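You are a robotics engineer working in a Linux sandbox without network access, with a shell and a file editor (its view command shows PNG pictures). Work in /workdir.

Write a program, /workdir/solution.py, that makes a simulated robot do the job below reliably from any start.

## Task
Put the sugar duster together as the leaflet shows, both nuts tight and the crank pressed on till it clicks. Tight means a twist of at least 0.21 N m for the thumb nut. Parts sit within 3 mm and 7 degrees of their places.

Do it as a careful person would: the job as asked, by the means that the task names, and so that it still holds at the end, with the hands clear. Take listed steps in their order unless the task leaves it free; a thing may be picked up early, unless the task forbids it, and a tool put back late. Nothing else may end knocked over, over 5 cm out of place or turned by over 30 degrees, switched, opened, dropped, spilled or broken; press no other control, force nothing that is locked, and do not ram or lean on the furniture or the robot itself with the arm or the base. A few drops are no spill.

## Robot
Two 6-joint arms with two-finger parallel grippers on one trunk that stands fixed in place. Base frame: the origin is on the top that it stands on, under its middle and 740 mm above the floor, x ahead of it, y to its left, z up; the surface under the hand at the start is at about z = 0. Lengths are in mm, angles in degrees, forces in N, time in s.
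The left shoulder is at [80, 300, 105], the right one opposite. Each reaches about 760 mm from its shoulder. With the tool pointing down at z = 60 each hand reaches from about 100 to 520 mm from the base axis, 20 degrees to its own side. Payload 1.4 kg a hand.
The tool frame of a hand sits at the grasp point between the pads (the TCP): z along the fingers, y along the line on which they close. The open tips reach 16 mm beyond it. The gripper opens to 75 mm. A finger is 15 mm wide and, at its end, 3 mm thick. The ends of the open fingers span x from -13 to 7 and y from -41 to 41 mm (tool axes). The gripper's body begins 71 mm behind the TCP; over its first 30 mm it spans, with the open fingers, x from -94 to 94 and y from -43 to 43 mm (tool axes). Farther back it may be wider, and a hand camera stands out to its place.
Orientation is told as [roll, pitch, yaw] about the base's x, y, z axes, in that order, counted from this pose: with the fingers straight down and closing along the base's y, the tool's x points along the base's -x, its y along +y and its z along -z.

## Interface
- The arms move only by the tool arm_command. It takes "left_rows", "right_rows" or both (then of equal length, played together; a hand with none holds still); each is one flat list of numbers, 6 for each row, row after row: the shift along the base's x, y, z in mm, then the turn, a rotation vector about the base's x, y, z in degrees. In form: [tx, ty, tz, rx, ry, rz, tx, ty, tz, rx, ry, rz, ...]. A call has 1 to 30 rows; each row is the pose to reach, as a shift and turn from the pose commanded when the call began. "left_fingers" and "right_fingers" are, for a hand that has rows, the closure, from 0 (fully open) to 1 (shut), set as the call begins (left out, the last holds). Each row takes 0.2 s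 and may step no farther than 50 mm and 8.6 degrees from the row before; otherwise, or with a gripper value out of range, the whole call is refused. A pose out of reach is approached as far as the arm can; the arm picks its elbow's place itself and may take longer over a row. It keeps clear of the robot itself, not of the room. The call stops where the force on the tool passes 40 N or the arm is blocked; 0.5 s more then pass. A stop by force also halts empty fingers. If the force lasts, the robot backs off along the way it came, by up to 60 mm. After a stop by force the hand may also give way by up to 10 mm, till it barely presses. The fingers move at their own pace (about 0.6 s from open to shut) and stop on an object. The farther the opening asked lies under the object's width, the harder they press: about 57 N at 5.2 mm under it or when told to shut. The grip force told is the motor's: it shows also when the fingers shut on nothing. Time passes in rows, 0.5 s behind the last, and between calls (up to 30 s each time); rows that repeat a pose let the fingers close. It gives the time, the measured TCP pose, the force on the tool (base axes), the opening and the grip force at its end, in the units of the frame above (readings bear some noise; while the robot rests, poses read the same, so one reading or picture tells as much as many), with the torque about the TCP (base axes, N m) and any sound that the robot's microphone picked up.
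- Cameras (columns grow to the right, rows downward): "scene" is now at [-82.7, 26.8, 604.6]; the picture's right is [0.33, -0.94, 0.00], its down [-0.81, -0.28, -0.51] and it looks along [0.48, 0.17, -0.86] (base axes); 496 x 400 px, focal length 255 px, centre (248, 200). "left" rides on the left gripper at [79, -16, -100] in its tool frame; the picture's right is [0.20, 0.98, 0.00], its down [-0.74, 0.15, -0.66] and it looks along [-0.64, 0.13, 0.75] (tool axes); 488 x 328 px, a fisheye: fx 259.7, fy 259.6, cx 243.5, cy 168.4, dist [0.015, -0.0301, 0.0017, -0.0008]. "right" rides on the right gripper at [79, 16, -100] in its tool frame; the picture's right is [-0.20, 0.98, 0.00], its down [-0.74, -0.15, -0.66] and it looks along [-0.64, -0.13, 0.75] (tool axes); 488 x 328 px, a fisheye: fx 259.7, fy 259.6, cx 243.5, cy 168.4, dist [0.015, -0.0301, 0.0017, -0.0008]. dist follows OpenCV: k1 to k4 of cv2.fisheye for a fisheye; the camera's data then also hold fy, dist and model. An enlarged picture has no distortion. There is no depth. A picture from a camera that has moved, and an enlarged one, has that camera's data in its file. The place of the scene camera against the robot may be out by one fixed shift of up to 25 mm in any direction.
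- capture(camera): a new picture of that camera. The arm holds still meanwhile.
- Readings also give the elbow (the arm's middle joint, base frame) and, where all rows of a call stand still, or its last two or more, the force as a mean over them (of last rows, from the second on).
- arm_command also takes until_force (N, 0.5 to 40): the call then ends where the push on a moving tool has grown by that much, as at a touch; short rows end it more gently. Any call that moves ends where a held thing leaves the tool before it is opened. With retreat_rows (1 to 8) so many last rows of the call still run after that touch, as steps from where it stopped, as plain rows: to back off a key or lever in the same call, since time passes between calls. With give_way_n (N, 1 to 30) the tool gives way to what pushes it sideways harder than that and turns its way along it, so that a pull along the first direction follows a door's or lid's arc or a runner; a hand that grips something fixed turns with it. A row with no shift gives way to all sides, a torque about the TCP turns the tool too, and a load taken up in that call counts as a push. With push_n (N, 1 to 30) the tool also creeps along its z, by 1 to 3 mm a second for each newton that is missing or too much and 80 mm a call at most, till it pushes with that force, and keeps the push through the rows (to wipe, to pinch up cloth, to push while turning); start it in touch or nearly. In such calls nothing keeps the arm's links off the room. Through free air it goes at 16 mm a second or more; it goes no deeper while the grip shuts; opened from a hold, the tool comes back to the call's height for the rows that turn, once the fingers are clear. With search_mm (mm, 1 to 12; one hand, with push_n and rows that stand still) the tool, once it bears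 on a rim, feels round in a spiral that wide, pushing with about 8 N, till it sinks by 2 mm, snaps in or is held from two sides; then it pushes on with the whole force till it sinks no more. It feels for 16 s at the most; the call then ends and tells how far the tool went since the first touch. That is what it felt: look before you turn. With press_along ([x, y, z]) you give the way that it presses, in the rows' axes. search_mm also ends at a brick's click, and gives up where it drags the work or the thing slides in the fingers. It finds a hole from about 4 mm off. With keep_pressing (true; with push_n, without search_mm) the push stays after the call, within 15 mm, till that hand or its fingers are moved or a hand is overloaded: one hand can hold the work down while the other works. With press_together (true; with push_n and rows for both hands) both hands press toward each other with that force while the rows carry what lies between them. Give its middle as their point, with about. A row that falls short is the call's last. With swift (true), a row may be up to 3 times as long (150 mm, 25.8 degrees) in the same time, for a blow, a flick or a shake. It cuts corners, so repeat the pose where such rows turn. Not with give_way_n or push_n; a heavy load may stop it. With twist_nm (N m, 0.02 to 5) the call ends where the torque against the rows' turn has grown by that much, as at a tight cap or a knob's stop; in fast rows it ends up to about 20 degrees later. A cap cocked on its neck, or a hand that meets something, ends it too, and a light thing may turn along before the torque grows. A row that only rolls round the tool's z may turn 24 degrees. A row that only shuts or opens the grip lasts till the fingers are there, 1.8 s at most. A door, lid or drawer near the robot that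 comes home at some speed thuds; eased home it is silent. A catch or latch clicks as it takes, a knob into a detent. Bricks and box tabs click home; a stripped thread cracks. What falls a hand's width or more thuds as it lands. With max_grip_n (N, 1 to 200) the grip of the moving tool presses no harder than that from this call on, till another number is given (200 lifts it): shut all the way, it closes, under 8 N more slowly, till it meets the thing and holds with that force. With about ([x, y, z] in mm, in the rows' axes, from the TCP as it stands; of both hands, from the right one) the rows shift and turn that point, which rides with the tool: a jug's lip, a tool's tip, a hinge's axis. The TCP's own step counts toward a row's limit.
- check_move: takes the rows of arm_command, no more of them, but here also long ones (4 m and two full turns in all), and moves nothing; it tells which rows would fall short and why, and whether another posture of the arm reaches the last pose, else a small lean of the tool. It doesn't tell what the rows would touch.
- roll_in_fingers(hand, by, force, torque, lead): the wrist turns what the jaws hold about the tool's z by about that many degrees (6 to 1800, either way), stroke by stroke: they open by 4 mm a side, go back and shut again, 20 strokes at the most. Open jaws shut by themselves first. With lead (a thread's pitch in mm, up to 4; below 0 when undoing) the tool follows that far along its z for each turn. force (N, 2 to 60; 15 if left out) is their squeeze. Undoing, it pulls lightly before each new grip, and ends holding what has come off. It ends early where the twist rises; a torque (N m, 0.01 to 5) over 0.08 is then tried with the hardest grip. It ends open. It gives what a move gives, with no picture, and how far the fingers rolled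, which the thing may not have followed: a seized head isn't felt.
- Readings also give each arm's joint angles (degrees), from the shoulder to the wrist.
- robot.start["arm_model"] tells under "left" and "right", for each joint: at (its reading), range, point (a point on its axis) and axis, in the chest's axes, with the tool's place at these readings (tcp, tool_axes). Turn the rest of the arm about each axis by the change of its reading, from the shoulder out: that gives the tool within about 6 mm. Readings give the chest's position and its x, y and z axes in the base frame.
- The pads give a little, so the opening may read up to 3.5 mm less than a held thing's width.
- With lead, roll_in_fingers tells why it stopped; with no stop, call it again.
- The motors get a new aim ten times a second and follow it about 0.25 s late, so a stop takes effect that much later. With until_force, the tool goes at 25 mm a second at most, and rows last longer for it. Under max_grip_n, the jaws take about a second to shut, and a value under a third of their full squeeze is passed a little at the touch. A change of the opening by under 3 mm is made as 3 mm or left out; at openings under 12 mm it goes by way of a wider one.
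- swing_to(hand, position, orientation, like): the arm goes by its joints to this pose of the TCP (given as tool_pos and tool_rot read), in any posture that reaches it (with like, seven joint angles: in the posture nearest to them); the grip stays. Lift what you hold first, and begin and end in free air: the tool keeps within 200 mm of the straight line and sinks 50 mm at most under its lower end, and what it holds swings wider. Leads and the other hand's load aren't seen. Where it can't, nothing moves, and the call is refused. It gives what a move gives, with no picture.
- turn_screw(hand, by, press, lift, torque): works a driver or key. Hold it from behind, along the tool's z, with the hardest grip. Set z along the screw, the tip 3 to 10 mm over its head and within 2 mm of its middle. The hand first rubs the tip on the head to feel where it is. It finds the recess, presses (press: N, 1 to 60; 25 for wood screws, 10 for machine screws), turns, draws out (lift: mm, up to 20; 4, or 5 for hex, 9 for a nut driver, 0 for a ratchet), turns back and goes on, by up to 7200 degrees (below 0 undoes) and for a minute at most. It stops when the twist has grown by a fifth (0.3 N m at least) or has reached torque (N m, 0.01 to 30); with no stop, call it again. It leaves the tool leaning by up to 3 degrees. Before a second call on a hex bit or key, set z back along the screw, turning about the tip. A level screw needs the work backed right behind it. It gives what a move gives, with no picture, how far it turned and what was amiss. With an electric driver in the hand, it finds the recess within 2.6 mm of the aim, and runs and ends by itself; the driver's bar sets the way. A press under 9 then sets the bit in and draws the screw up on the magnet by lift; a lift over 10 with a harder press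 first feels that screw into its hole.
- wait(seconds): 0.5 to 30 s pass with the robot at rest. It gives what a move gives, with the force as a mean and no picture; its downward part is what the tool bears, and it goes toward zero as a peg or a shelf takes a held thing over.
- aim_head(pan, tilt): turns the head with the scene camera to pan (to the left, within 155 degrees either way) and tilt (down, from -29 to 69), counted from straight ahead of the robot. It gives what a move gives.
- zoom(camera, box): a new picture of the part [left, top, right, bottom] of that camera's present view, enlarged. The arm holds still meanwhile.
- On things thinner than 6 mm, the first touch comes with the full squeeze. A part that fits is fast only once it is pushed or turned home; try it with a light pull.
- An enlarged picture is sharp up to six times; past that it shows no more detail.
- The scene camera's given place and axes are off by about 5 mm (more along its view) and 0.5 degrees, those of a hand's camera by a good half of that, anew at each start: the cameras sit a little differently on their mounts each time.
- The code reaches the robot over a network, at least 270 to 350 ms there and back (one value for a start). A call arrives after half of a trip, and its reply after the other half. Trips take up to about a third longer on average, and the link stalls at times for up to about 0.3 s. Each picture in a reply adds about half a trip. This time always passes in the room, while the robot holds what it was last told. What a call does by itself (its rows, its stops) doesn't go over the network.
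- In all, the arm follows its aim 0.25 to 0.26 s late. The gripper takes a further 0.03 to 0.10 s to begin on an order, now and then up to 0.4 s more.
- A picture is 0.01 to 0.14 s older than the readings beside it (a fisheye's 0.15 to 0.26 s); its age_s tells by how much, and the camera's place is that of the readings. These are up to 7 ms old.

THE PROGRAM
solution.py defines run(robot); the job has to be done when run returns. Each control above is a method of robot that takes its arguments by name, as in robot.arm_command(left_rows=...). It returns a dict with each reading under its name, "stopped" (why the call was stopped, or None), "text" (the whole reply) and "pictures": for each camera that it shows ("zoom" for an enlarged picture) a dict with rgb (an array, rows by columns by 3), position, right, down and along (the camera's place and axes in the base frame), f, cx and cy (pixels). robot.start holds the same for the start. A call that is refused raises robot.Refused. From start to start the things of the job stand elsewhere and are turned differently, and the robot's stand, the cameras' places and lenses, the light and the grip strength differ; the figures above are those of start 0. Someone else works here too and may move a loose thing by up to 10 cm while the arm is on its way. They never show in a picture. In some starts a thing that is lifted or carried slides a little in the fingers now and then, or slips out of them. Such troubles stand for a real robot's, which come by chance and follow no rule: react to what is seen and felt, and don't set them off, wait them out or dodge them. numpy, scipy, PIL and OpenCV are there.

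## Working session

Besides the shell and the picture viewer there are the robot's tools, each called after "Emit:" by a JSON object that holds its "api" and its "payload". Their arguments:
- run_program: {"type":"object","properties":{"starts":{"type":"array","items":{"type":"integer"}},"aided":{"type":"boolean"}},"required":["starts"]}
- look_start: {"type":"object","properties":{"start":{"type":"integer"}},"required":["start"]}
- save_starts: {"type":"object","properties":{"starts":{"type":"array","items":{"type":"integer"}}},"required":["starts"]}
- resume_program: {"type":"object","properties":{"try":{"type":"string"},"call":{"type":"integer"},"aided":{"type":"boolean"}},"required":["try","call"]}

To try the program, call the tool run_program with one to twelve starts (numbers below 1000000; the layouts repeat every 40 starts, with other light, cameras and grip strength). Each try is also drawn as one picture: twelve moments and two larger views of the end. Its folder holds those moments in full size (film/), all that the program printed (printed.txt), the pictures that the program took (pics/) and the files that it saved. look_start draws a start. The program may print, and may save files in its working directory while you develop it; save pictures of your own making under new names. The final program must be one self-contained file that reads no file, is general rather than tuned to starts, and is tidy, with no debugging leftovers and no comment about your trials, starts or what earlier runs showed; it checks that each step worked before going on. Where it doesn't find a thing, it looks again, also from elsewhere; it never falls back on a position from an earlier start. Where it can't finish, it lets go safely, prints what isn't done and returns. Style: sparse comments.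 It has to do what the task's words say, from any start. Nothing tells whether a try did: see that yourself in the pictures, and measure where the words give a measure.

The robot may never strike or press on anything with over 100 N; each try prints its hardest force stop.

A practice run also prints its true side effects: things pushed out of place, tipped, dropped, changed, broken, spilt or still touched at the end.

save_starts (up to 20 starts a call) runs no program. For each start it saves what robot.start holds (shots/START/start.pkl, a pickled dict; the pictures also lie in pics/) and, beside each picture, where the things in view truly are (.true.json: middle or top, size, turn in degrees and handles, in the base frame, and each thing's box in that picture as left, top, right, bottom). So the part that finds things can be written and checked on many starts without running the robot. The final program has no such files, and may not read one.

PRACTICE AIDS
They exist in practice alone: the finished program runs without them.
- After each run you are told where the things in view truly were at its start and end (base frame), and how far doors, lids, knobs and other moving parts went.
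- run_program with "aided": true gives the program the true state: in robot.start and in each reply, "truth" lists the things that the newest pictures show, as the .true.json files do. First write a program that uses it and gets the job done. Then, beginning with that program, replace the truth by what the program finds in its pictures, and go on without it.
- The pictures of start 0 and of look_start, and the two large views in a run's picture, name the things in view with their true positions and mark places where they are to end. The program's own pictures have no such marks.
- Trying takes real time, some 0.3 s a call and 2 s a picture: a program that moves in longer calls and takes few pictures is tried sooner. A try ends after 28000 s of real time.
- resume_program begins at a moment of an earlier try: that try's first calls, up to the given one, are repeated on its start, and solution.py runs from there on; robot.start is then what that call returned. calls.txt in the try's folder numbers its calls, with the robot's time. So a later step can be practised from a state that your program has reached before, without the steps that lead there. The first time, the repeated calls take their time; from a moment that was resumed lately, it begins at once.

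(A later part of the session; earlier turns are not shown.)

View /workdir/m1.png

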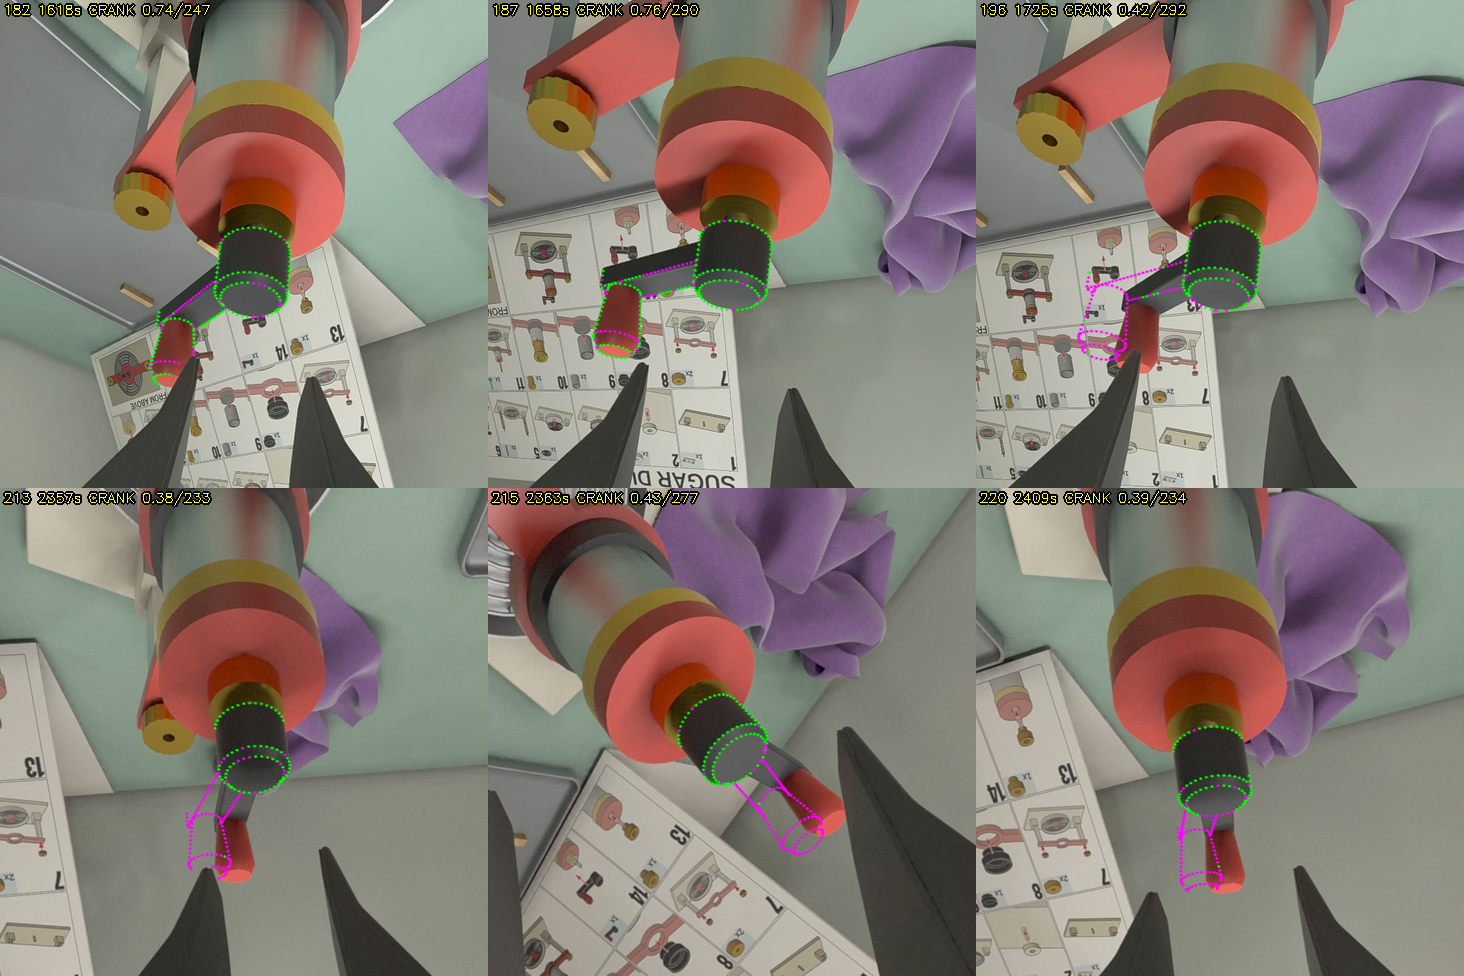

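```bash
cd /workdir && wc -l src/*.py dev/e8.py dev/drv.py dev/off.py dev/dbg.py
```

```text
   85 src/a_math.py
  121 src/b_shape.py
  153 src/c_vision.py
  167 src/d_parts.py
  221 src/e_arm.py
   58 src/e_find.py
   57 src/f_calib.py
  111 src/g_plan.py
  248 src/h_bench.py
  236 src/i_hands.py
  345 src/j_job.py
   29 dev/e8.py
   77 dev/drv.py
   35 dev/off.py
   42 dev/dbg.py
 1985 total
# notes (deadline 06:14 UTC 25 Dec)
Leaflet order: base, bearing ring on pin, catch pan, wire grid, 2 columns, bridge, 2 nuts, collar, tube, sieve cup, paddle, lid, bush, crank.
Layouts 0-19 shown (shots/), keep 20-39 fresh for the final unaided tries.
Base: plate 124.7x74.65 half, top edge z13.4 (14), sockets at +-98, outer half 13.85, inner 8.3, top 44; pin r4.
dev/v0.py = edge fitter, dev/geo.py = geometry fit. Starts of one run_program call run in parallel (2 cores).
```

```bash
cd /workdir && cat src/a_math.py src/b_shape.py src/d_parts.py
```

```text
"""Assembles the sugar duster in the order of its leaflet. Lengths are in mm, angles in degrees."""
import itertools
from dataclasses import dataclass, field

import cv2
import numpy as np
from scipy.spatial import ConvexHull
from scipy.spatial.transform import Rotation

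norm = np.linalg.norm


class Trouble(Exception):
    """A step did not work out."""


# ---------------------------------------------------------------- poses

def turn(axis, angle):
    c, s = np.cos(np.radians(angle)), np.sin(np.radians(angle))
    i, j = (axis + 1) % 3, (axis + 2) % 3
    R = np.eye(3)
    R[i, i], R[i, j], R[j, i], R[j, j] = c, -s, s, c
    return R


def pose(p=(0, 0, 0), R=np.eye(3)):
    T = np.eye(4)
    T[:3, :3], T[:3, 3] = R, p
    return T


def upright(x, y, z, yaw=0):
    return pose((x, y, z), turn(2, yaw))


def raised(T, height):
    return pose((0, 0, height)) @ T


def spun(T, angle):
    return T @ upright(0, 0, 0, angle)


def facing_away(T):
    return T if T[:2, 0] @ T[:2, 3] > 0 else spun(T, 180)


def inv(T):
    return pose(-T[:3, :3].T @ T[:3, 3], T[:3, :3].T)


def apply(T, P):
    return np.asarray(P, float) @ T[:3, :3].T + T[:3, 3]


def expm(x):
    return pose(x[:3], cv2.Rodrigues(np.radians(x[3:], dtype=float))[0])


def logm(T):
    return np.r_[T[:3, 3], Rotation.from_matrix(T[:3, :3]).as_rotvec(degrees=True)]


def yaw_of(T):
    return np.degrees(np.arctan2(T[1, 0] - T[0, 1], T[0, 0] + T[1, 1]))


def lean_of(T):
    return np.degrees(np.arccos(np.clip(T[2, 2], -1, 1)))


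def wrap(angle, period=360):
    return (angle + period / 2) % period - period / 2


def spread(*sigmas):
    return np.diag(np.square(sigmas, dtype=float))


def axes(right, down, along):
    U, _, V = np.linalg.svd(np.array([right, down, along]).T)
    return U @ V


# ---------------------------------------------------------------- shapes

class Cylinder:
    def __init__(self, r, z0, z1, at=(0, 0)):
        self.r, self.z0, self.z1, self.at = r, z0, z1, np.array(at)

    def span(self, P, D):
        Q = P[:, :2] - self.at
        a, b = (D[:, :2] ** 2).sum(1) + 1e-12, (Q * D[:, :2]).sum(1)
        w = np.sqrt(np.maximum(b * b - a * ((Q * Q).sum(1) - self.r ** 2), 0))
        t = (np.array([self.z0, self.z1]) - P[:, 2:]) / (D[:, 2:] + 1e-12)
        return np.maximum((-b - w) / a, t.min(1)), np.minimum((-b + w) / a, t.max(1))

    def distance(self, P):
        side = np.hypot(P[:, 0] - self.at[0], P[:, 1] - self.at[1]) - self.r
        end = np.maximum(self.z0 - P[:, 2], P[:, 2] - self.z1)
        return np.where((side > 0) & (end > 0), np.hypot(side, end), np.maximum(side, end))


class Hull:
    def __init__(self, corners):
        planes = np.unique(ConvexHull(corners).equations.round(6), axis=0)
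        self.normals, self.offsets = planes[:, :3], planes[:, 3]

    def span(self, P, D):
        rate = D @ self.normals.T + 1e-12
        t = -(P @ self.normals.T + self.offsets) / rate
        return np.where(rate < 0, t, -1e9).max(1), np.where(rate > 0, t, 1e9).min(1)

    def distance(self, P):
        return (P @ self.normals.T + self.offsets).max(1)


def corners(hx, hy, z, at=(0, 0), yaw=0):
    return (np.array([[-hx, -hy, z], [hx, -hy, z], [hx, hy, z], [-hx, hy, z]]) + [*at, 0]) @ turn(2, yaw).T


def block(hx, hy, z0, z1, at=(0, 0), yaw=0):
    return Hull(np.r_[corners(hx, hy, z0, at, yaw), corners(hx, hy, z1, at, yaw)])


class Shape:
    """Solids that block sight and motion, and the edges that show in a picture."""

    def __init__(self, solids=()):
        self.solids, self.lines, self.circles, self.cones = list(solids), [], [], []

    def solid(self, body, hole=None):
        self.solids.append((body, hole))
        return self

    def tube(self, r, z0, z1, bore=0, at=(0, 0)):
        return self.solid(Cylinder(r, z0, z1, at), Cylinder(bore, z0 - 99, z1 + 99, at) if bore else None)

    def lathe(self, *profile, at=(0, 0)):
        """Edges of a turned face, given as (radius, height) pairs; it has a contour where it rises."""
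        self.circles += [(*at, z, r, 0) for r, z in profile]
        self.cones += [(*at, *a, *b) for a, b in zip(profile, profile[1:]) if b[1] - a[1] > 2]
        return self

    def wire(self, r, z, half):
        self.circles += [(0, 0, z, r, half), (0, 0, z, r, -half)]
        return self

    def loop(self, points):
        self.lines += zip(points, np.roll(points, 1, 0))
        return self

    def box(self, hx, hy, z0, z1, at=(0, 0), yaw=0, bore=0):
        low, high = corners(hx, hy, z0, at, yaw), corners(hx, hy, z1, at, yaw)
        self.lines += zip(low, high)
        if bore:
            self.loop(corners(bore, bore, z1, at, yaw))
        hole = block(bore, bore, z0 - 99, z1 + 99, at, yaw) if bore else None
        return self.loop(high).solid(Hull(np.r_[low, high]), hole)

    def outline(self, eye, step):
        """Points along the edges as seen from the eye, and the edges' directions there."""
        lines, P, D = list(self.lines), [np.zeros((0, 3))], [np.zeros((0, 3))]
        for x, y, r0, z0, r1, z1 in self.cones:
            level = r0 + (r1 - r0) * (eye[2] - z0) / (z1 - z0)
            half = np.arccos(np.clip(level / (np.hypot(eye[0] - x, eye[1] - y) + 1e-9), -1, 1))
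            for a in np.arctan2(eye[1] - y, eye[0] - x) + np.array([-half, half]):
                lines.append([np.array([x + r * np.cos(a), y + r * np.sin(a), z]) for r, z in ((r0, z0), (r1, z1))])
        for a, b in lines:
            n = max(2, int(norm(b - a) / step))
            P.append(a + (b - a) * (np.arange(n)[:, None] + .5) / n)
            D.append(np.tile((b - a) / norm(b - a), (n, 1)))
        for x, y, z, r, half in self.circles:
            t = np.linspace(0, 2 * np.pi, max(8, int(2 * np.pi * r / step)), endpoint=False)
            P.append(np.c_[x + r * np.cos(t), y + r * np.sin(t), z + 0 * t])
            D.append(np.c_[-np.sin(t), np.cos(t), 0 * t])
            if half:
                sideways = np.cross(D[-1], eye - P[-1])
                P[-1] += np.sign(half) * max(abs(half), .27 * step) * sideways / norm(sideways, axis=1)[:, None]
        return np.vstack(P), np.vstack(D)

    def hides(self, eye, P):
        reach = norm(eye - P, axis=1)
        D = (eye - P) / reach[:, None]
        hidden = np.zeros(len(P), bool)
        for body, hole in self.solids:
            a, b = body.span(P, D)
            a, b = np.maximum(a, 0), np.minimum(b, reach)
            depth = b - a
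            if hole:
                c, d = hole.span(P, D)
                depth -= np.maximum(0, np.minimum(b, d) - np.maximum(a, c))
            hidden |= depth > .4
        return hidden

    def seen(self, eye, step):
        P, D = self.outline(eye, step)
        shown = ~self.hides(eye, P)
        return P[shown], D[shown]

    def distance(self, P):
        return np.min([np.maximum(body.distance(P), -hole.distance(P)) if hole else body.distance(P)
                       for body, hole in self.solids], axis=0)


# ---------------------------------------------------------------- the kit

@dataclass
class Grip:
    """The fingers close on this width round a point of the part, their lowest corner at its height."""
    at: tuple
    width: float
    azimuths: tuple = (0,)

    def tool(self, azimuth, tilt):
        x = .5 + tilt / 12
        rise = max((corner - x) * np.sin(np.radians(tilt)) for corner in (-5, 6.5))
        return pose(np.add(self.at, [0, 0, rise]), tool_axes(azimuth, tilt)) @ pose((-x, 0, -16))


@dataclass(eq=False)
class Kind:
    """A sort of part. Its frame is under the middle of its foot; a symmetry of 0 means round."""
    name: str
    shape: Shape
    radius: float
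    height: float
    paint: list
    grips: list = field(default_factory=list)
    symmetry: float = 0
    squeeze: float = 200


@dataclass(eq=False)
class Thing:
    kind: Kind
    T: np.ndarray

    def item(self):
        return self.kind.shape, self.T

    def box(self, border=0):
        r = self.kind.radius + border
        t = np.radians(np.arange(0, 360, 45))
        return apply(self.T, [(r * np.cos(a), r * np.sin(a), z) for a in t for z in (0, self.kind.height)])


SPAN = 98


def base_shape():
    shape = Shape().solid(block(124.7, 74.65, 0, 13.4)).loop(corners(124.7, 74.65, 13.4))
    shape.tube(4, 14, 38).lathe((4, 14), (4, 37), (3, 38))
    for x in (-SPAN, SPAN):
        shape.box(13.85, 13.85, 14, 44, (x, 0), bore=8.3)
    return shape


def ring_shape():
    return Shape().tube(16, 0, 9, 5.45).lathe((16, 0), (16, 9), (5.45, 9), (4.45, 8))


def pan_shape():
    return (Shape().tube(61, 0, 4).tube(62.4, 6, 14, 62).tube(65.7, 19, 20, 64.4).tube(10, 0, 22)
            .lathe((61, 0), (66, 20), (64.4, 20), (60.5, 4), (10, 4), (10, 22), (8, 24)))


def grid_shape():
    shape = Shape().tube(16, 0, 26, 11.5).lathe((16, 0), (16, 26), (11.5, 26)).tube(57, 7.7, 7.75, 55)
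    for r in np.linspace(23.5, 56, 5):
        shape.wire(r, 7.75, .6)
    return shape


def column_shape():
    return Shape().box(8, 8, 2, 105).loop(corners(8, 8, 2)).tube(2.9, 105, 123).lathe((2.9, 105), (2.9, 123), (2, 124))


def bridge_shape(r=31.9, bore=22.2, half=13, length=112, hole=3.9):
    shape = Shape().tube(r, 0, 10, bore).lathe((r, 0), (r, 10), (bore, 10), (bore, 0))
    for s in (-1, 1):
        shape.solid(block((length - 26) / 2, half, 0, 10, (s * (length + 26) / 2, 0))).lathe((hole, 10), at=(s * SPAN, 0))
        for z in (0, 10):
            edge = np.array([(s * x, y, z) for x, y in ((30, -half), (length, -half), (length, half), (30, half))])
            shape.lines += zip(edge, edge[1:])
    return shape


def nut_shape():
    return Shape().tube(7.7, 0, 4).tube(14.2, 4, 14, 3.35).lathe((7.7, 0), (7.7, 4), (14.2, 4), (14.2, 14), (3.35, 14))


def collar_shape(cup=24.4, floor=19):
    return (Shape().tube(21, 2, 16, 17).tube(28, 16, floor, 17).tube(28, floor, 30, cup)
            .lathe((19.1, 0), (21, 2), (21, 16), (28, 16), (28, 30), (cup, 30), (cup, floor), (17, floor)))


def tube_shape():
    return Shape().tube(24, 1, 52, 21).lathe((24, 1), (24, 52), (21, 52), (21, 0))


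def cup_shape(bore=17.7, body=20.5, under=46, low=1):
    return (Shape().tube(body, low, under, bore).tube(27, under, 55, bore)
            .lathe((body, low), (body, under), (27, under), (27, 55), (bore, 55)))


def paddle_shape(r=17, fin=14.2, half=1.3, shaft=4, shoulder=78, tip=3):
    shape = Shape().tube(shaft, 0, shoulder).tube(tip, shoulder, 89)
    shape.lathe((shaft, fin), (shaft, shoulder), (tip, shoulder), (tip, 87.8), (1.8, 89))
    for yaw in range(0, 360, 60):
        shape.box((r - 4) / 2, half, 0, fin, ((r + 4) / 2, 0), yaw)
    return shape


def lid_shape():
    return (Shape().tube(17.3, 1, 6, 7.4).tube(27, 6, 16, 7.4)
            .lathe((17.3, 1), (17.3, 6), (27, 6), (27, 16), (7.4, 16)))


def bush_shape():
    return Shape().tube(7, .8, 10, 4.3).tube(12, 10, 20, 4.3).lathe((7, .8), (7, 10), (12, 10), (12, 20), (4.3, 20))


def crank_shape():
    return (Shape().tube(11, 0, 15.2).tube(9, 15, 17.3).lathe((11, 0), (11, 15.2), (9.1, 17.3))
            .box(21.5, 6, 0, 7, (30.5, 0)).tube(5.7, 7, 29.5, at=(46, 0)).tube(7.5, 22, 26, at=(46, 0))
            .lathe((5.7, 7), (8, 25.5), (6, 29.5), at=(46, 0)))


def tray_shape(hx, hy):
    return Shape().solid(block(hx, hy, 0, 12), block(hx - 7, hy - 7, -9, 99)).loop(corners(hx, hy, 12.1))


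def room_shape():
    """The leaflet and the walls, as they stand behind and beside the hopper tray."""
    leaflet = Hull([(x, y, z) for y in (-262, 166) for x, z in ((168, 0), (215, 300), (360, 0), (360, 300))])
    return Shape().solid(leaflet).solid(block(200, 1500, 0, 900, (555, 0))).solid(block(1500, 200, 0, 900, (0, -525)))


def dabs(colour, r, z, at=(0, 0)):
    t = np.radians(np.arange(20, 360, 45))
    return [(colour, np.c_[at[0] + r * np.cos(t), at[1] + r * np.sin(t), z + 0 * t])]


ASKEW = (0, -20, 20, -35, 35, -48, 48)
BASE = Kind('base', base_shape(), 146, 44, [('pale', corners(110, 60, 14)), ('pale', corners(50, 45, 14))], symmetry=180)
RING = Kind('bearing ring', ring_shape(), 16, 9, dabs('pale', 11, 9), [Grip((0, 0, 1.5), 32)])
PAN = Kind('catch pan', pan_shape(), 66, 24, dabs('plain', 35, 4), [Grip((0, 0, 7), 20)])
GRID = Kind('wire grid', grid_shape(), 57, 26, dabs('red', 13.5, 26), [Grip((0, 0, 11), 32)])
COLUMN = Kind('column', column_shape(), 12, 124, dabs('plain', 4, 70), [Grip((0, 0, 78), 16)], 90)
BRIDGE = Kind('bridge', bridge_shape(), 113, 10, dabs('red', 27, 10) + [('red', corners(80, 7, 10))],
              [Grip((0, 0, -1), 64, ASKEW)], 180)
NUT = Kind('thumb nut', nut_shape(), 14, 14, dabs('yellow', 9, 14), [Grip((0, 0, 2.5), 28)])
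COLLAR = Kind('spout collar', collar_shape(), 28, 30, dabs('dark', 25, 28), [Grip((0, 0, 19.5), 56)])
TUBE = Kind('hopper tube', tube_shape(), 24, 52, dabs('plain', 22.5, 52), [Grip((0, 0, 28), 48)])
CUP = Kind('sieve cup', cup_shape(), 27, 55, dabs('yellow', 22, 55), [Grip((0, 0, 47), 54)], squeeze=20)
PADDLE = Kind('paddle', paddle_shape(), 17, 89, dabs('plain', 2, 40), [Grip((0, 0, 60), 8, (0, -15, 15, 30))], 60)
LID = Kind('lid', lid_shape(), 27, 16, dabs('red', 18, 16), [Grip((0, 0, 9), 54)])
BUSH = Kind('bush', bush_shape(), 12, 20, dabs('yellow', 8.5, 20), [Grip((0, 0, 13), 24)])
CRANK = Kind('crank', crank_shape(), 53, 30, dabs('dark', 6, 17) + dabs('red', 3, 24, (46, 0)),
             [Grip((0, 0, 3), 22, ASKEW + tuple(a + 180 for a in ASKEW))], 360)

HOLDER = Kind('holder', Shape().box(14.5, 14.5, 0, 20, bore=9).loop(corners(14.5, 14.5, 0)), 21, 20, [], symmetry=90)
HOPPER_TRAY = Kind('hopper tray', tray_shape(160, 135).solid(block(17, 4, 0, 12, (118, 70))).solid(
    block(17, 4, 0, 12, (118, -70))), 210, 13, [], symmetry=180)
PAN_TRAY = Kind('pan tray', tray_shape(160, 145), 216, 13, [], symmetry=180)
TRAY_SIZES = {HOPPER_TRAY: (160, 135), PAN_TRAY: (160, 145)}
ROOM = Kind('room', room_shape(), 2000, 900, [])
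POST = Kind('post', Shape().tube(54, 0, 70).tube(44, 0, 700), 50, 700, [])
SHOULDER = Kind('shoulder', Shape().tube(52, 0, 150).solid(block(38, 102, 0, 21)), 110, 150, [])
```

```bash
cd /workdir && cat src/c_vision.py src/e_arm.py
```

```text
# ---------------------------------------------------------------- fitting shapes to pictures

class View:
    """A pinhole picture, taken from the camera pose T."""

    def __init__(self, picture, T):
        self.rgb, self.f, self.T = np.asarray(picture['rgb']), picture['f'], T
        self.centre = np.array([picture['cx'], picture['cy']]) - .5
        self.size = np.array(self.rgb.shape[1::-1])
        self.image = cv2.GaussianBlur(self.rgb.astype(np.float32), (0, 0), .8)
        self.gx = cv2.Sobel(self.image, -1, 1, 0, scale=1 / 8)
        self.gy = cv2.Sobel(self.image, -1, 0, 1, scale=1 / 8)
        self.maps, self.colours = None, None

    def pixels(self, P):
        C = (P - self.T[:3, 3]) @ self.T[:3, :3]
        return C[..., :2] / np.maximum(C[..., 2:], 1) * self.f + self.centre

    def ground(self, u, z):
        rays = np.c_[(u - self.centre) / self.f, np.ones(len(u))] @ self.T[:3, :3].T
        return self.T[:3, 3] + rays * (z - self.T[2, 3]) / np.minimum(rays[:, 2:], -1e-6)

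    def inside(self, u, border=3):
        return ((u > border) & (u < self.size - 1 - border)).all(-1)

    def across(self, P, D):
        u = self.pixels(P)
        t = self.pixels(P + .05 * D) - u
        return u, np.c_[-t[:, 1], t[:, 0]] / (norm(t, axis=1)[:, None] + 1e-12)

    def lookup(self, table, u, outside, *layer):
        shown = self.inside(u, 0)
        u = np.where(shown[..., None], u + .5, 0).astype(int)
        return np.where(shown, table[(*layer, u[..., 1], u[..., 0])], outside)

    def directions(self, P, D):
        n = self.across(P, D)[1]
        return np.round(np.arctan2(n[:, 1], n[:, 0]) * 8 / np.pi).astype(int) % 8

    def painted(self, colour):
        if self.colours is None:
            r, g, b = np.log(self.image + 8).transpose(2, 0, 1)
            red, yellow = (r - g > .5) & (b - g < .3), (b - g < -.42) & (r - g <= .5) & (r - g > -.1)
            plain, light = ~red & ~yellow & (r - g > -.17) & (b - g < .3), g - np.median(g)
            self.colours = dict(red=red, yellow=yellow, plain=plain, dark=plain & (light < -.2), pale=plain & (light > 0))
        return self.colours[colour]

    def edge_maps(self):
        """Distance to the nearest edge, for each of eight edge directions."""
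        if self.maps is None:
            angle, strength = slopes(self.gx, self.gy)
            dx, dy = ((16 * strength * f(angle)).astype(np.int16) for f in (np.cos, np.sin))
            edge = cv2.Canny(dx, dy, 30, 60, L2gradient=True) > 0
            alike = [edge & (np.abs(np.cos(angle - k * np.pi / 8)) > .94) for k in range(8)]
            self.maps = np.array([cv2.distanceTransform((~a).astype(np.uint8), cv2.DIST_L2, 3) for a in alike])
        return self.maps

    def edges_near(self, u, n, reach):
        """Offsets along n and strengths of the three best edges at each point."""
        steps = np.arange(-reach - 1, reach + 1.01, .5)
        X, Y = ((u[:, i, None] + n[:, i, None] * steps).astype(np.float32) for i in (0, 1))
        gx, gy = (cv2.remap(g, X, Y, cv2.INTER_CUBIC) for g in (self.gx, self.gy))
        nx, ny = n[:, 0, None, None], n[:, 1, None, None]
        a, along = np.sqrt(((gx * nx + gy * ny) ** 2).mean(2)), np.sqrt(((gy * nx - gx * ny) ** 2).mean(2))
        m = a[:, 1:-1]
        peak = np.where((m > a[:, :-2]) & (m >= a[:, 2:]) & (m > 1.2) & (along[:, 1:-1] < .5 * m + .3), m, 0)
        i, k = np.arange(len(u))[:, None], np.argsort(-peak, axis=1)[:, :3]
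        bend = np.minimum(a[i, k] - 2 * a[i, k + 1] + a[i, k + 2], -1e-6)
        return np.where(peak[i, k] > 0, steps[k + 1] + .25 * (a[i, k] - a[i, k + 2]) / bend, 1e3), peak[i, k]


def slopes(gx, gy):
    xx, yy, xy = (gx * gx).mean(2), (gy * gy).mean(2), (gx * gy).mean(2)
    return .5 * np.arctan2(2 * xy, xx - yy), np.sqrt((xx + yy) / 2 + np.hypot((xx - yy) / 2, xy))


@dataclass
class Match:
    T: np.ndarray
    share: float = 0.
    count: int = 0
    information: np.ndarray = None


class Fit:
    """Finds the pose T of a rigid group of (shape, pose in the group) behind (shape, world pose) covers."""

    def __init__(self, view, group, T, cov, covers=()):
        self.view, self.group, self.prior, self.cov, self.covers = view, group, T, cov, list(covers)
        self.weight = np.linalg.inv(cov)

    def visible(self, T, spacing):
        eye = self.view.T[:3, 3]
        step = spacing * norm(eye - T[:3, 3]) / self.view.f
        parts = [(shape.outline(apply(inv(T @ S), eye), step), S) for shape, S in self.group]
        P = np.vstack([apply(S, p) for (p, _), S in parts])
        D = np.vstack([d @ S[:3, :3].T for (_, d), S in parts])
        W = apply(T, P)
        keep = np.flatnonzero(self.view.inside(self.view.pixels(W)))
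        for shape, S in [(shape, T @ S) for shape, S in self.group] + self.covers:
            S = inv(S)
            keep = keep[~shape.hides(apply(S, eye), apply(S, W[keep]))]
        return P[keep], D[keep]

    def search(self, seed):
        T, view, rng = self.prior, self.view, np.random.default_rng(seed)
        P, D = self.visible(T, 5)
        if len(P) < 12:
            return T
        some = rng.permutation(len(P))[:160]
        P, D = P[some], D[some]
        way = view.directions(apply(T, P), D @ T[:3, :3].T)
        best, cov = np.zeros((1, 6)), self.cov
        for cap in (24, 14, 9, 6, 4, 3):
            X = np.r_[best, rng.multivariate_normal(best[:10].mean(0), cov, 1200 if len(best) == 1 else 400)]
            R = T[:3, :3] @ Rotation.from_rotvec(X[:, 3:], degrees=True).as_matrix()
            u = view.pixels(P @ R.transpose(0, 2, 1) + apply(T, X[:, :3])[:, None])
            miss = np.minimum(view.lookup(view.edge_maps(), u, .7 * cap, way) / cap, 1)
            best = X[np.argsort(miss.mean(1) + .002 * ((X @ self.weight) * X).sum(1))[:24]]
            cov = 1.3 * np.cov(best.T) + 1e-3 * self.cov
        return T @ expm(best[0])

    def refine(self, T):
        view = self.view
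        slack = max(1, .25 * view.f / norm(view.T[:3, 3] - T[:3, 3]))
        for reach, sigma in ((6, 3), (4, 1.5), (3, .8 * slack), (1 + slack, .6 * slack)):
            P, D = self.visible(T, 4)
            if len(P) < 12:
                return Match(T)
            u, n = view.across(apply(T, P), D @ T[:3, :3].T)
            offsets, strengths = view.edges_near(u, n, reach)
            rows = np.arange(len(P))
            for _ in range(4):
                E = offsets - ((view.pixels(apply(T, P)) - u) * n).sum(1)[:, None]
                W = np.minimum(strengths / 6, 1) / (1 + (E / sigma) ** 2) ** 2
                e, w = E[rows, W.argmax(1)], .2 * W.max(1)
                S = inv(view.T) @ T
                C = apply(S, P)
                g = np.c_[n, -(n * C[:, :2]).sum(1) / C[:, 2]] * view.f / C[:, 2:] @ S[:3, :3]
                J = np.c_[g, np.radians(np.cross(P, g))]
                H = (J.T * w) @ J
                T = T @ expm(np.linalg.solve(H + self.weight, (J.T * w) @ e + self.weight @ logm(inv(T) @ self.prior)))
        return Match(T, np.mean(np.abs(e) < slack), len(P), H)

    def best(self, enough=.75, tries=3):
        found = []
        for seed in range(tries):
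            found.append(self.refine(self.search(seed)))
            if found[-1].share > enough:
                break
        return max(found, key=lambda match: match.share * min(match.count, 40))


# ---------------------------------------------------------------- the arms

DOWN = np.diag([-1., 1, -1])
LOWEST, HIGHEST = np.array([-148, -88, 22, -88, 2, -118]), np.array([173, 118, 175, 88, 178, 118])
STIFFNESS = np.radians([80, 80, 80, 10, 10, 10])  # N m per degree
SLIDING = np.array([.33, 1.15, .65, .65, .7, .5])  # lag of a joint that moves
STICKING = np.array([.55, 1.6, .95, .85, .95, .8])  # lag at which it breaks loose
LEAST_STEP = np.array([.3, .6, .3, .2, .2, .3])
SCATTER = np.array([.08, .25, .12, .07, .07, .1])  # of the place where a joint stops
BENDING = np.array([0, .035, .1, .26, 1.4, 0])  # degrees per N m between motor and link
# Unknown at the start: the joints' zeros, the place of the arm's root and that of its camera.
ARM_ERRORS = np.array([1.5, .8, 1, 3.5, 3, 3.5, 10, 6, 4, .5, .7, .01, 1.8, 1.8, 1.8, .25, .25, .25])
TIP = np.array([.5, 0, 16])


def tool_axes(azimuth, tilt):
    return turn(2, azimuth) @ turn(1, -tilt) @ DOWN


def finger(side, growth=0):
    rings = ((16, -5, 3), (-40, -62, 19), (-62, -97, 25))
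    return np.array([(x, side * y, z + growth) for z, back, thick in rings
                     for x in (back - growth, 6.5 + growth) for y in (-growth / 2, thick + growth)])


FINGERS = {side: Shape().solid(Hull(finger(side, 1.5))) for side in (-1, 1)}


class Arm:
    """One arm. Joint angles q are as read; poses T are true ones, by way of the fitted errors."""

    def __init__(self, robot, hand):
        self.robot, self.hand = robot, hand
        s = self.side = 1 if hand == 'left' else -1
        self.root = pose((60, 300 * s, 0))
        self.mount = pose((78.3, -16.2 * s, -99.6),
                          axes([.203 * s, .979, 0], [-.739, .153 * s, -.656], [-.643, .133 * s, .755]))
        self.lens = robot.start['pictures'][hand]
        self.errors, self.sag, self.way = np.zeros(len(ARM_ERRORS)), np.zeros(6), np.zeros(6)
        self.note(robot.start)
        self.aim, self.stop, self.adrift = self.q, '', False

    def chain(self, q):
        s = self.side
        A = turn(2, -s * q[0])
        B, C, D = (A @ turn(1, a) for a in (q[1], q[1] + q[2] - 90, q[1] + q[2] + q[3] - 180))
        E = D @ turn(0, s * (q[4] - 90))
        F = E @ turn(2, s * q[5])
        points = np.cumsum([self.root[:3, 3] + [0, 0, 105], 20 * A[:, 0], 264 * B[:, 2], C @ [245, 0, 60],
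                            -74 * D[:, 2], np.zeros(3)], axis=0)
        hinges = np.array([-s * A[:, 2], A[:, 1], A[:, 1], A[:, 1], s * D[:, 0], s * E[:, 2]])
        return pose(points[5] + F @ [-44.05, 0, -166.27], F @ DOWN), points, hinges

    def solve(self, T):
        s, F = self.side, T[:3, :3] @ DOWN
        wrist = T[:3, 3] + F @ [44.05, 0, 166.27] - self.root[:3, 3] - [0, 0, 105]
        heading = np.degrees(np.arctan2(wrist[1], wrist[0]))
        G = turn(2, -heading) @ F
        pitch, forearm = np.arctan2(G[0, 2], G[2, 2]), np.hypot(245, 60)
        x, z = np.hypot(*wrist[:2]) - 20 + 74 * np.sin(pitch), wrist[2] + 74 * np.cos(pitch)
        bend = np.arccos(np.clip((x * x + z * z - 264 ** 2 - forearm ** 2) / (2 * 264 * forearm), -1, 1))
        q2 = np.arctan2(x, z) - np.arctan2(forearm * np.sin(bend), 264 + forearm * np.cos(bend))
        q3 = bend + np.arctan2(60, 245)
        return np.degrees([np.radians(-s * heading), q2, q3, pitch + np.pi - q2 - q3,
                           np.pi / 2 - s * np.arcsin(np.clip(G[1, 2], -1, 1)), s * np.arctan2(G[1, 0], G[1, 1])])

    def droop(self, q):
        T, P, hinges = self.chain(q)
        centres = np.r_[(P[:4] + P[1:5]) / 2, [P[4], P[4] + 70 * T[:3, 2]]]
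        masses = np.array([0, 1, 1, .4, .4, .7])
        levers = np.array([masses[j:] @ (centres[j:] - P[j]) for j in range(6)])
        return BENDING * 9.81e-3 * (levers[:, 0] * hinges[:, 1] - levers[:, 1] * hinges[:, 0])

    def tool(self, q=None, errors=None):
        q, errors = self.q if q is None else q, self.errors if errors is None else errors
        return self.root @ expm(errors[6:12]) @ inv(self.root) @ self.chain(q + errors[:6] + self.droop(q))[0]

    def camera(self, q=None, errors=None):
        return self.tool(q, errors) @ self.mount @ expm((self.errors if errors is None else errors)[12:])

    def joints(self, T, exact=True):
        q = self.solve(self.root @ inv(self.root @ expm(self.errors[6:12])) @ T) - self.errors[:6]
        return q - self.droop(q) if exact else q

    def leeway(self, q):
        """Degrees to spare before a joint ends, or the wrist comes over the first axis."""
        wrist = 20 + np.array([264, 252, 74]) @ np.sin(np.radians(np.cumsum(q[1:4]) - [0, 13.8, 0]))
        return min((q - LOWEST).min(), (HIGHEST - q).min(), (wrist - 40) / 4)

    def note(self, reply):
        R = Rotation.from_euler('xyz', reply[self.hand + '_tool_rot'], degrees=True).as_matrix() @ DOWN
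        T, angles = pose(reply[self.hand + '_tool_pos'], R), np.delete(reply[self.hand + '_joint angles'], 2)
        read, P, hinges = self.chain(angles)
        J = np.r_[np.radians(np.cross(hinges, T[:3, 3] - P)).T, hinges.T, 2.5 * np.eye(6)]
        gap = np.r_[(T - read)[:3, 3], logm(T @ inv(read))[3:], np.zeros(6)]
        self.q = angles + np.linalg.lstsq(J, gap, rcond=None)[0]
        self.opening, self.reply = reply[self.hand + '_opening'], reply
        self.force = np.array(reply[self.hand + '_wrist_force'])
        self.torque = np.array(reply[self.hand + '_wrist_torque'])

    def anchor(self):
        """Makes the robot's commanded pose the aim again, which a stop leaves a little off."""
        T = self.chain(self.aim)[0]
        angles = Rotation.from_matrix(T[:3, :3] @ DOWN).as_euler('xyz', degrees=True)
        try:
            self.note(self.robot.swing_to(hand=self.hand, position=T[:3, 3].tolist(), orientation=angles.tolist(),
                                          like=np.insert(self.aim, 2, 0).tolist()))
            self.sag, self.adrift = np.zeros(6), False
        except self.robot.Refused:
            log('anchor refused')
        log('anchor', self.aim - self.q, self.reply['time_s'])

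    def send(self, aims, opening=None, **options):
        """Commands the joint angles one row each, with more rows where a step is too long."""
        path = [self.aim]
        for q in aims:
            step = logm(inv(self.chain(path[-1])[0]) @ self.chain(q)[0])
            n = 1 + int(max(norm(step[:3]) / 44, norm(step[3:]) / 7.6))
            path += list(np.linspace(path[-1], q, n + 1)[1:])
        if opening is not None:
            options[self.hand + '_fingers'] = float(np.clip(1 - opening / 75, 0, 1))
        for i in range(1, len(path), 30):
            start, rows = self.chain(self.aim)[0], []
            for q in path[i:i + 30]:
                T = self.chain(q)[0]
                rows += [*(T - start)[:3, 3].tolist(), *logm(T @ inv(start))[3:].tolist()]
            try:
                self.note(self.robot.arm_command(**{self.hand + '_rows': rows}, **options))
            except self.robot.Refused as refusal:
                raise Trouble(f'a move was refused: {refusal}')
            self.stop = self.reply['stopped'] or 'out of reach' * ('out of reach' in self.reply['text'])
            self.aim = self.q if self.stop else q
            if self.stop:
                self.adrift = True
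                raise Trouble(f'the {self.hand} arm stopped: {self.stop}')

    def follow(self, path, hold=1, learn=True, **options):
        """Moves through the joint angles, leading each joint by its friction lag."""
        aims, last, moved = [], self.q, np.zeros(6)
        for q in path:
            moved = np.where((q - last) * moved < 0, 0, moved) + q - last
            self.way, last = np.where(np.abs(moved) > .15, np.sign(moved), self.way), q
            aims.append(np.clip(q + self.sag + SLIDING * self.way, LOWEST + 2, HIGHEST - 2))
        self.send(aims + aims[-1:] * hold, **options)
        if learn:
            self.sag += np.where(np.abs(moved) > 1, np.clip(last - self.q, -.6, .6) * .7, 0)

    def slide(self, T, pace=8, **options):
        """Moves the tool in a straight line, by the pace in each row."""
        start = self.tool()
        step = logm(inv(start) @ T)
        n = 1 + int(max(norm(step[:3]), 5 * norm(step[3:])) / pace)
        self.follow([self.joints(start @ expm(step * (i + 1) / n)) for i in range(n)], **options)

    def rates(self, point):
        """How far a point that rides with the tool moves and turns for a degree of each joint."""
        _, P, hinges = self.chain(self.q + self.errors[:6])
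        return np.r_[np.radians(np.cross(hinges, point - self.errors[6:9] - P)).T, hinges.T]

    def miss(self, G, goal):
        T = self.tool() @ G
        return np.r_[(goal - T)[:3, 3], logm(goal @ inv(T))[3:]]

    def nudge(self, G, goal, weights, learn=True):
        """One step of the tool's frame G toward the goal, by those joints that can make it cleanly."""
        J, miss = self.rates(goal[:3, 3]) * weights[:, None], self.miss(G, goal) * weights
        least, step = miss @ miss, np.zeros(6)
        for used in itertools.product((0, 1), repeat=6):
            trial = np.linalg.lstsq(J * used, miss, rcond=None)[0] * used
            trial = np.sign(trial) * np.maximum(np.abs(trial), LEAST_STEP)
            scatter = SCATTER * used * np.where(trial * self.way < 0, 1.5, 1) * norm(J, axis=0)
            cost = np.sum((miss - J @ trial) ** 2) + scatter @ scatter + .03 * sum(used)
            if cost < least:
                least, step = cost, trial
        if not step.any():
            return False
        q, way = self.q, np.sign(step)
        aim = q + self.sag + step + SLIDING * way
        self.send([q + self.sag + way * np.maximum(STICKING, SLIDING + np.abs(step) / 2), aim, aim])
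        self.way = np.where(way, way, self.way)
        log('     nudge', step, 'got', self.q - q, 'miss', self.miss(G, goal))
        if learn:
            self.sag += np.abs(way) * np.clip(q + step - self.q, -.4, .4) * .6
        return True

    def approach(self, G, goal, weights, heights, tries=4):
        """Comes down over the goal through the heights, and evens out at the last."""
        for height in heights:
            self.nudge(G, raised(goal, height), weights)
        for _ in range(tries):
            if not self.nudge(G, raised(goal, heights[-1]), weights * [1, 1, .5, 1, 1, 1]):
                break

    def lead(self, point, force, twist=0):
        """The joints' lead that makes the point press down with the force and turn with the twist."""
        J = self.rates(point)
        return (-force * np.degrees(J[2]) / 1000 + twist * J[5]) / STIFFNESS

    def grip(self, opening, **options):
        self.send([self.aim] * 2, opening=opening, **options)

    def relax(self, opening):
        self.send([self.q + self.sag] * 2, opening=opening, max_grip_n=200)

    def fingers(self):
        T = self.tool()
        return [(shape, T @ pose((0, side * self.opening / 2, 0))) for side, shape in FINGERS.items()]

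    def look(self, points, border=.06):
        """An enlarged picture that takes in the points."""
        T, lens = self.camera(), self.lens
        C = apply(inv(T), points)
        u = np.clip(C[:, :2] / np.maximum(C[:, 2:], 1), [-1.2, -1.15], [1.2, 1.15])
        middle, half = (u.min(0) + u.max(0)) / 2, np.ptp(u, axis=0).max() / 2 + border
        ends = middle + [[-half, 0], [half, 0]]
        ends *= (np.arctan(norm(ends, axis=1)) / norm(ends, axis=1))[:, None]
        (left, a), (right, b) = np.clip(ends * lens['f'] + [lens['cx'], lens['cy']], 0, [488, 326])
        box = [int(min(left, 448)), int((a + b) / 2), int(max(right, 40)), int((a + b) / 2) + 2]
        return View(self.robot.zoom(camera=self.hand, box=box)['pictures']['zoom'], T)
```

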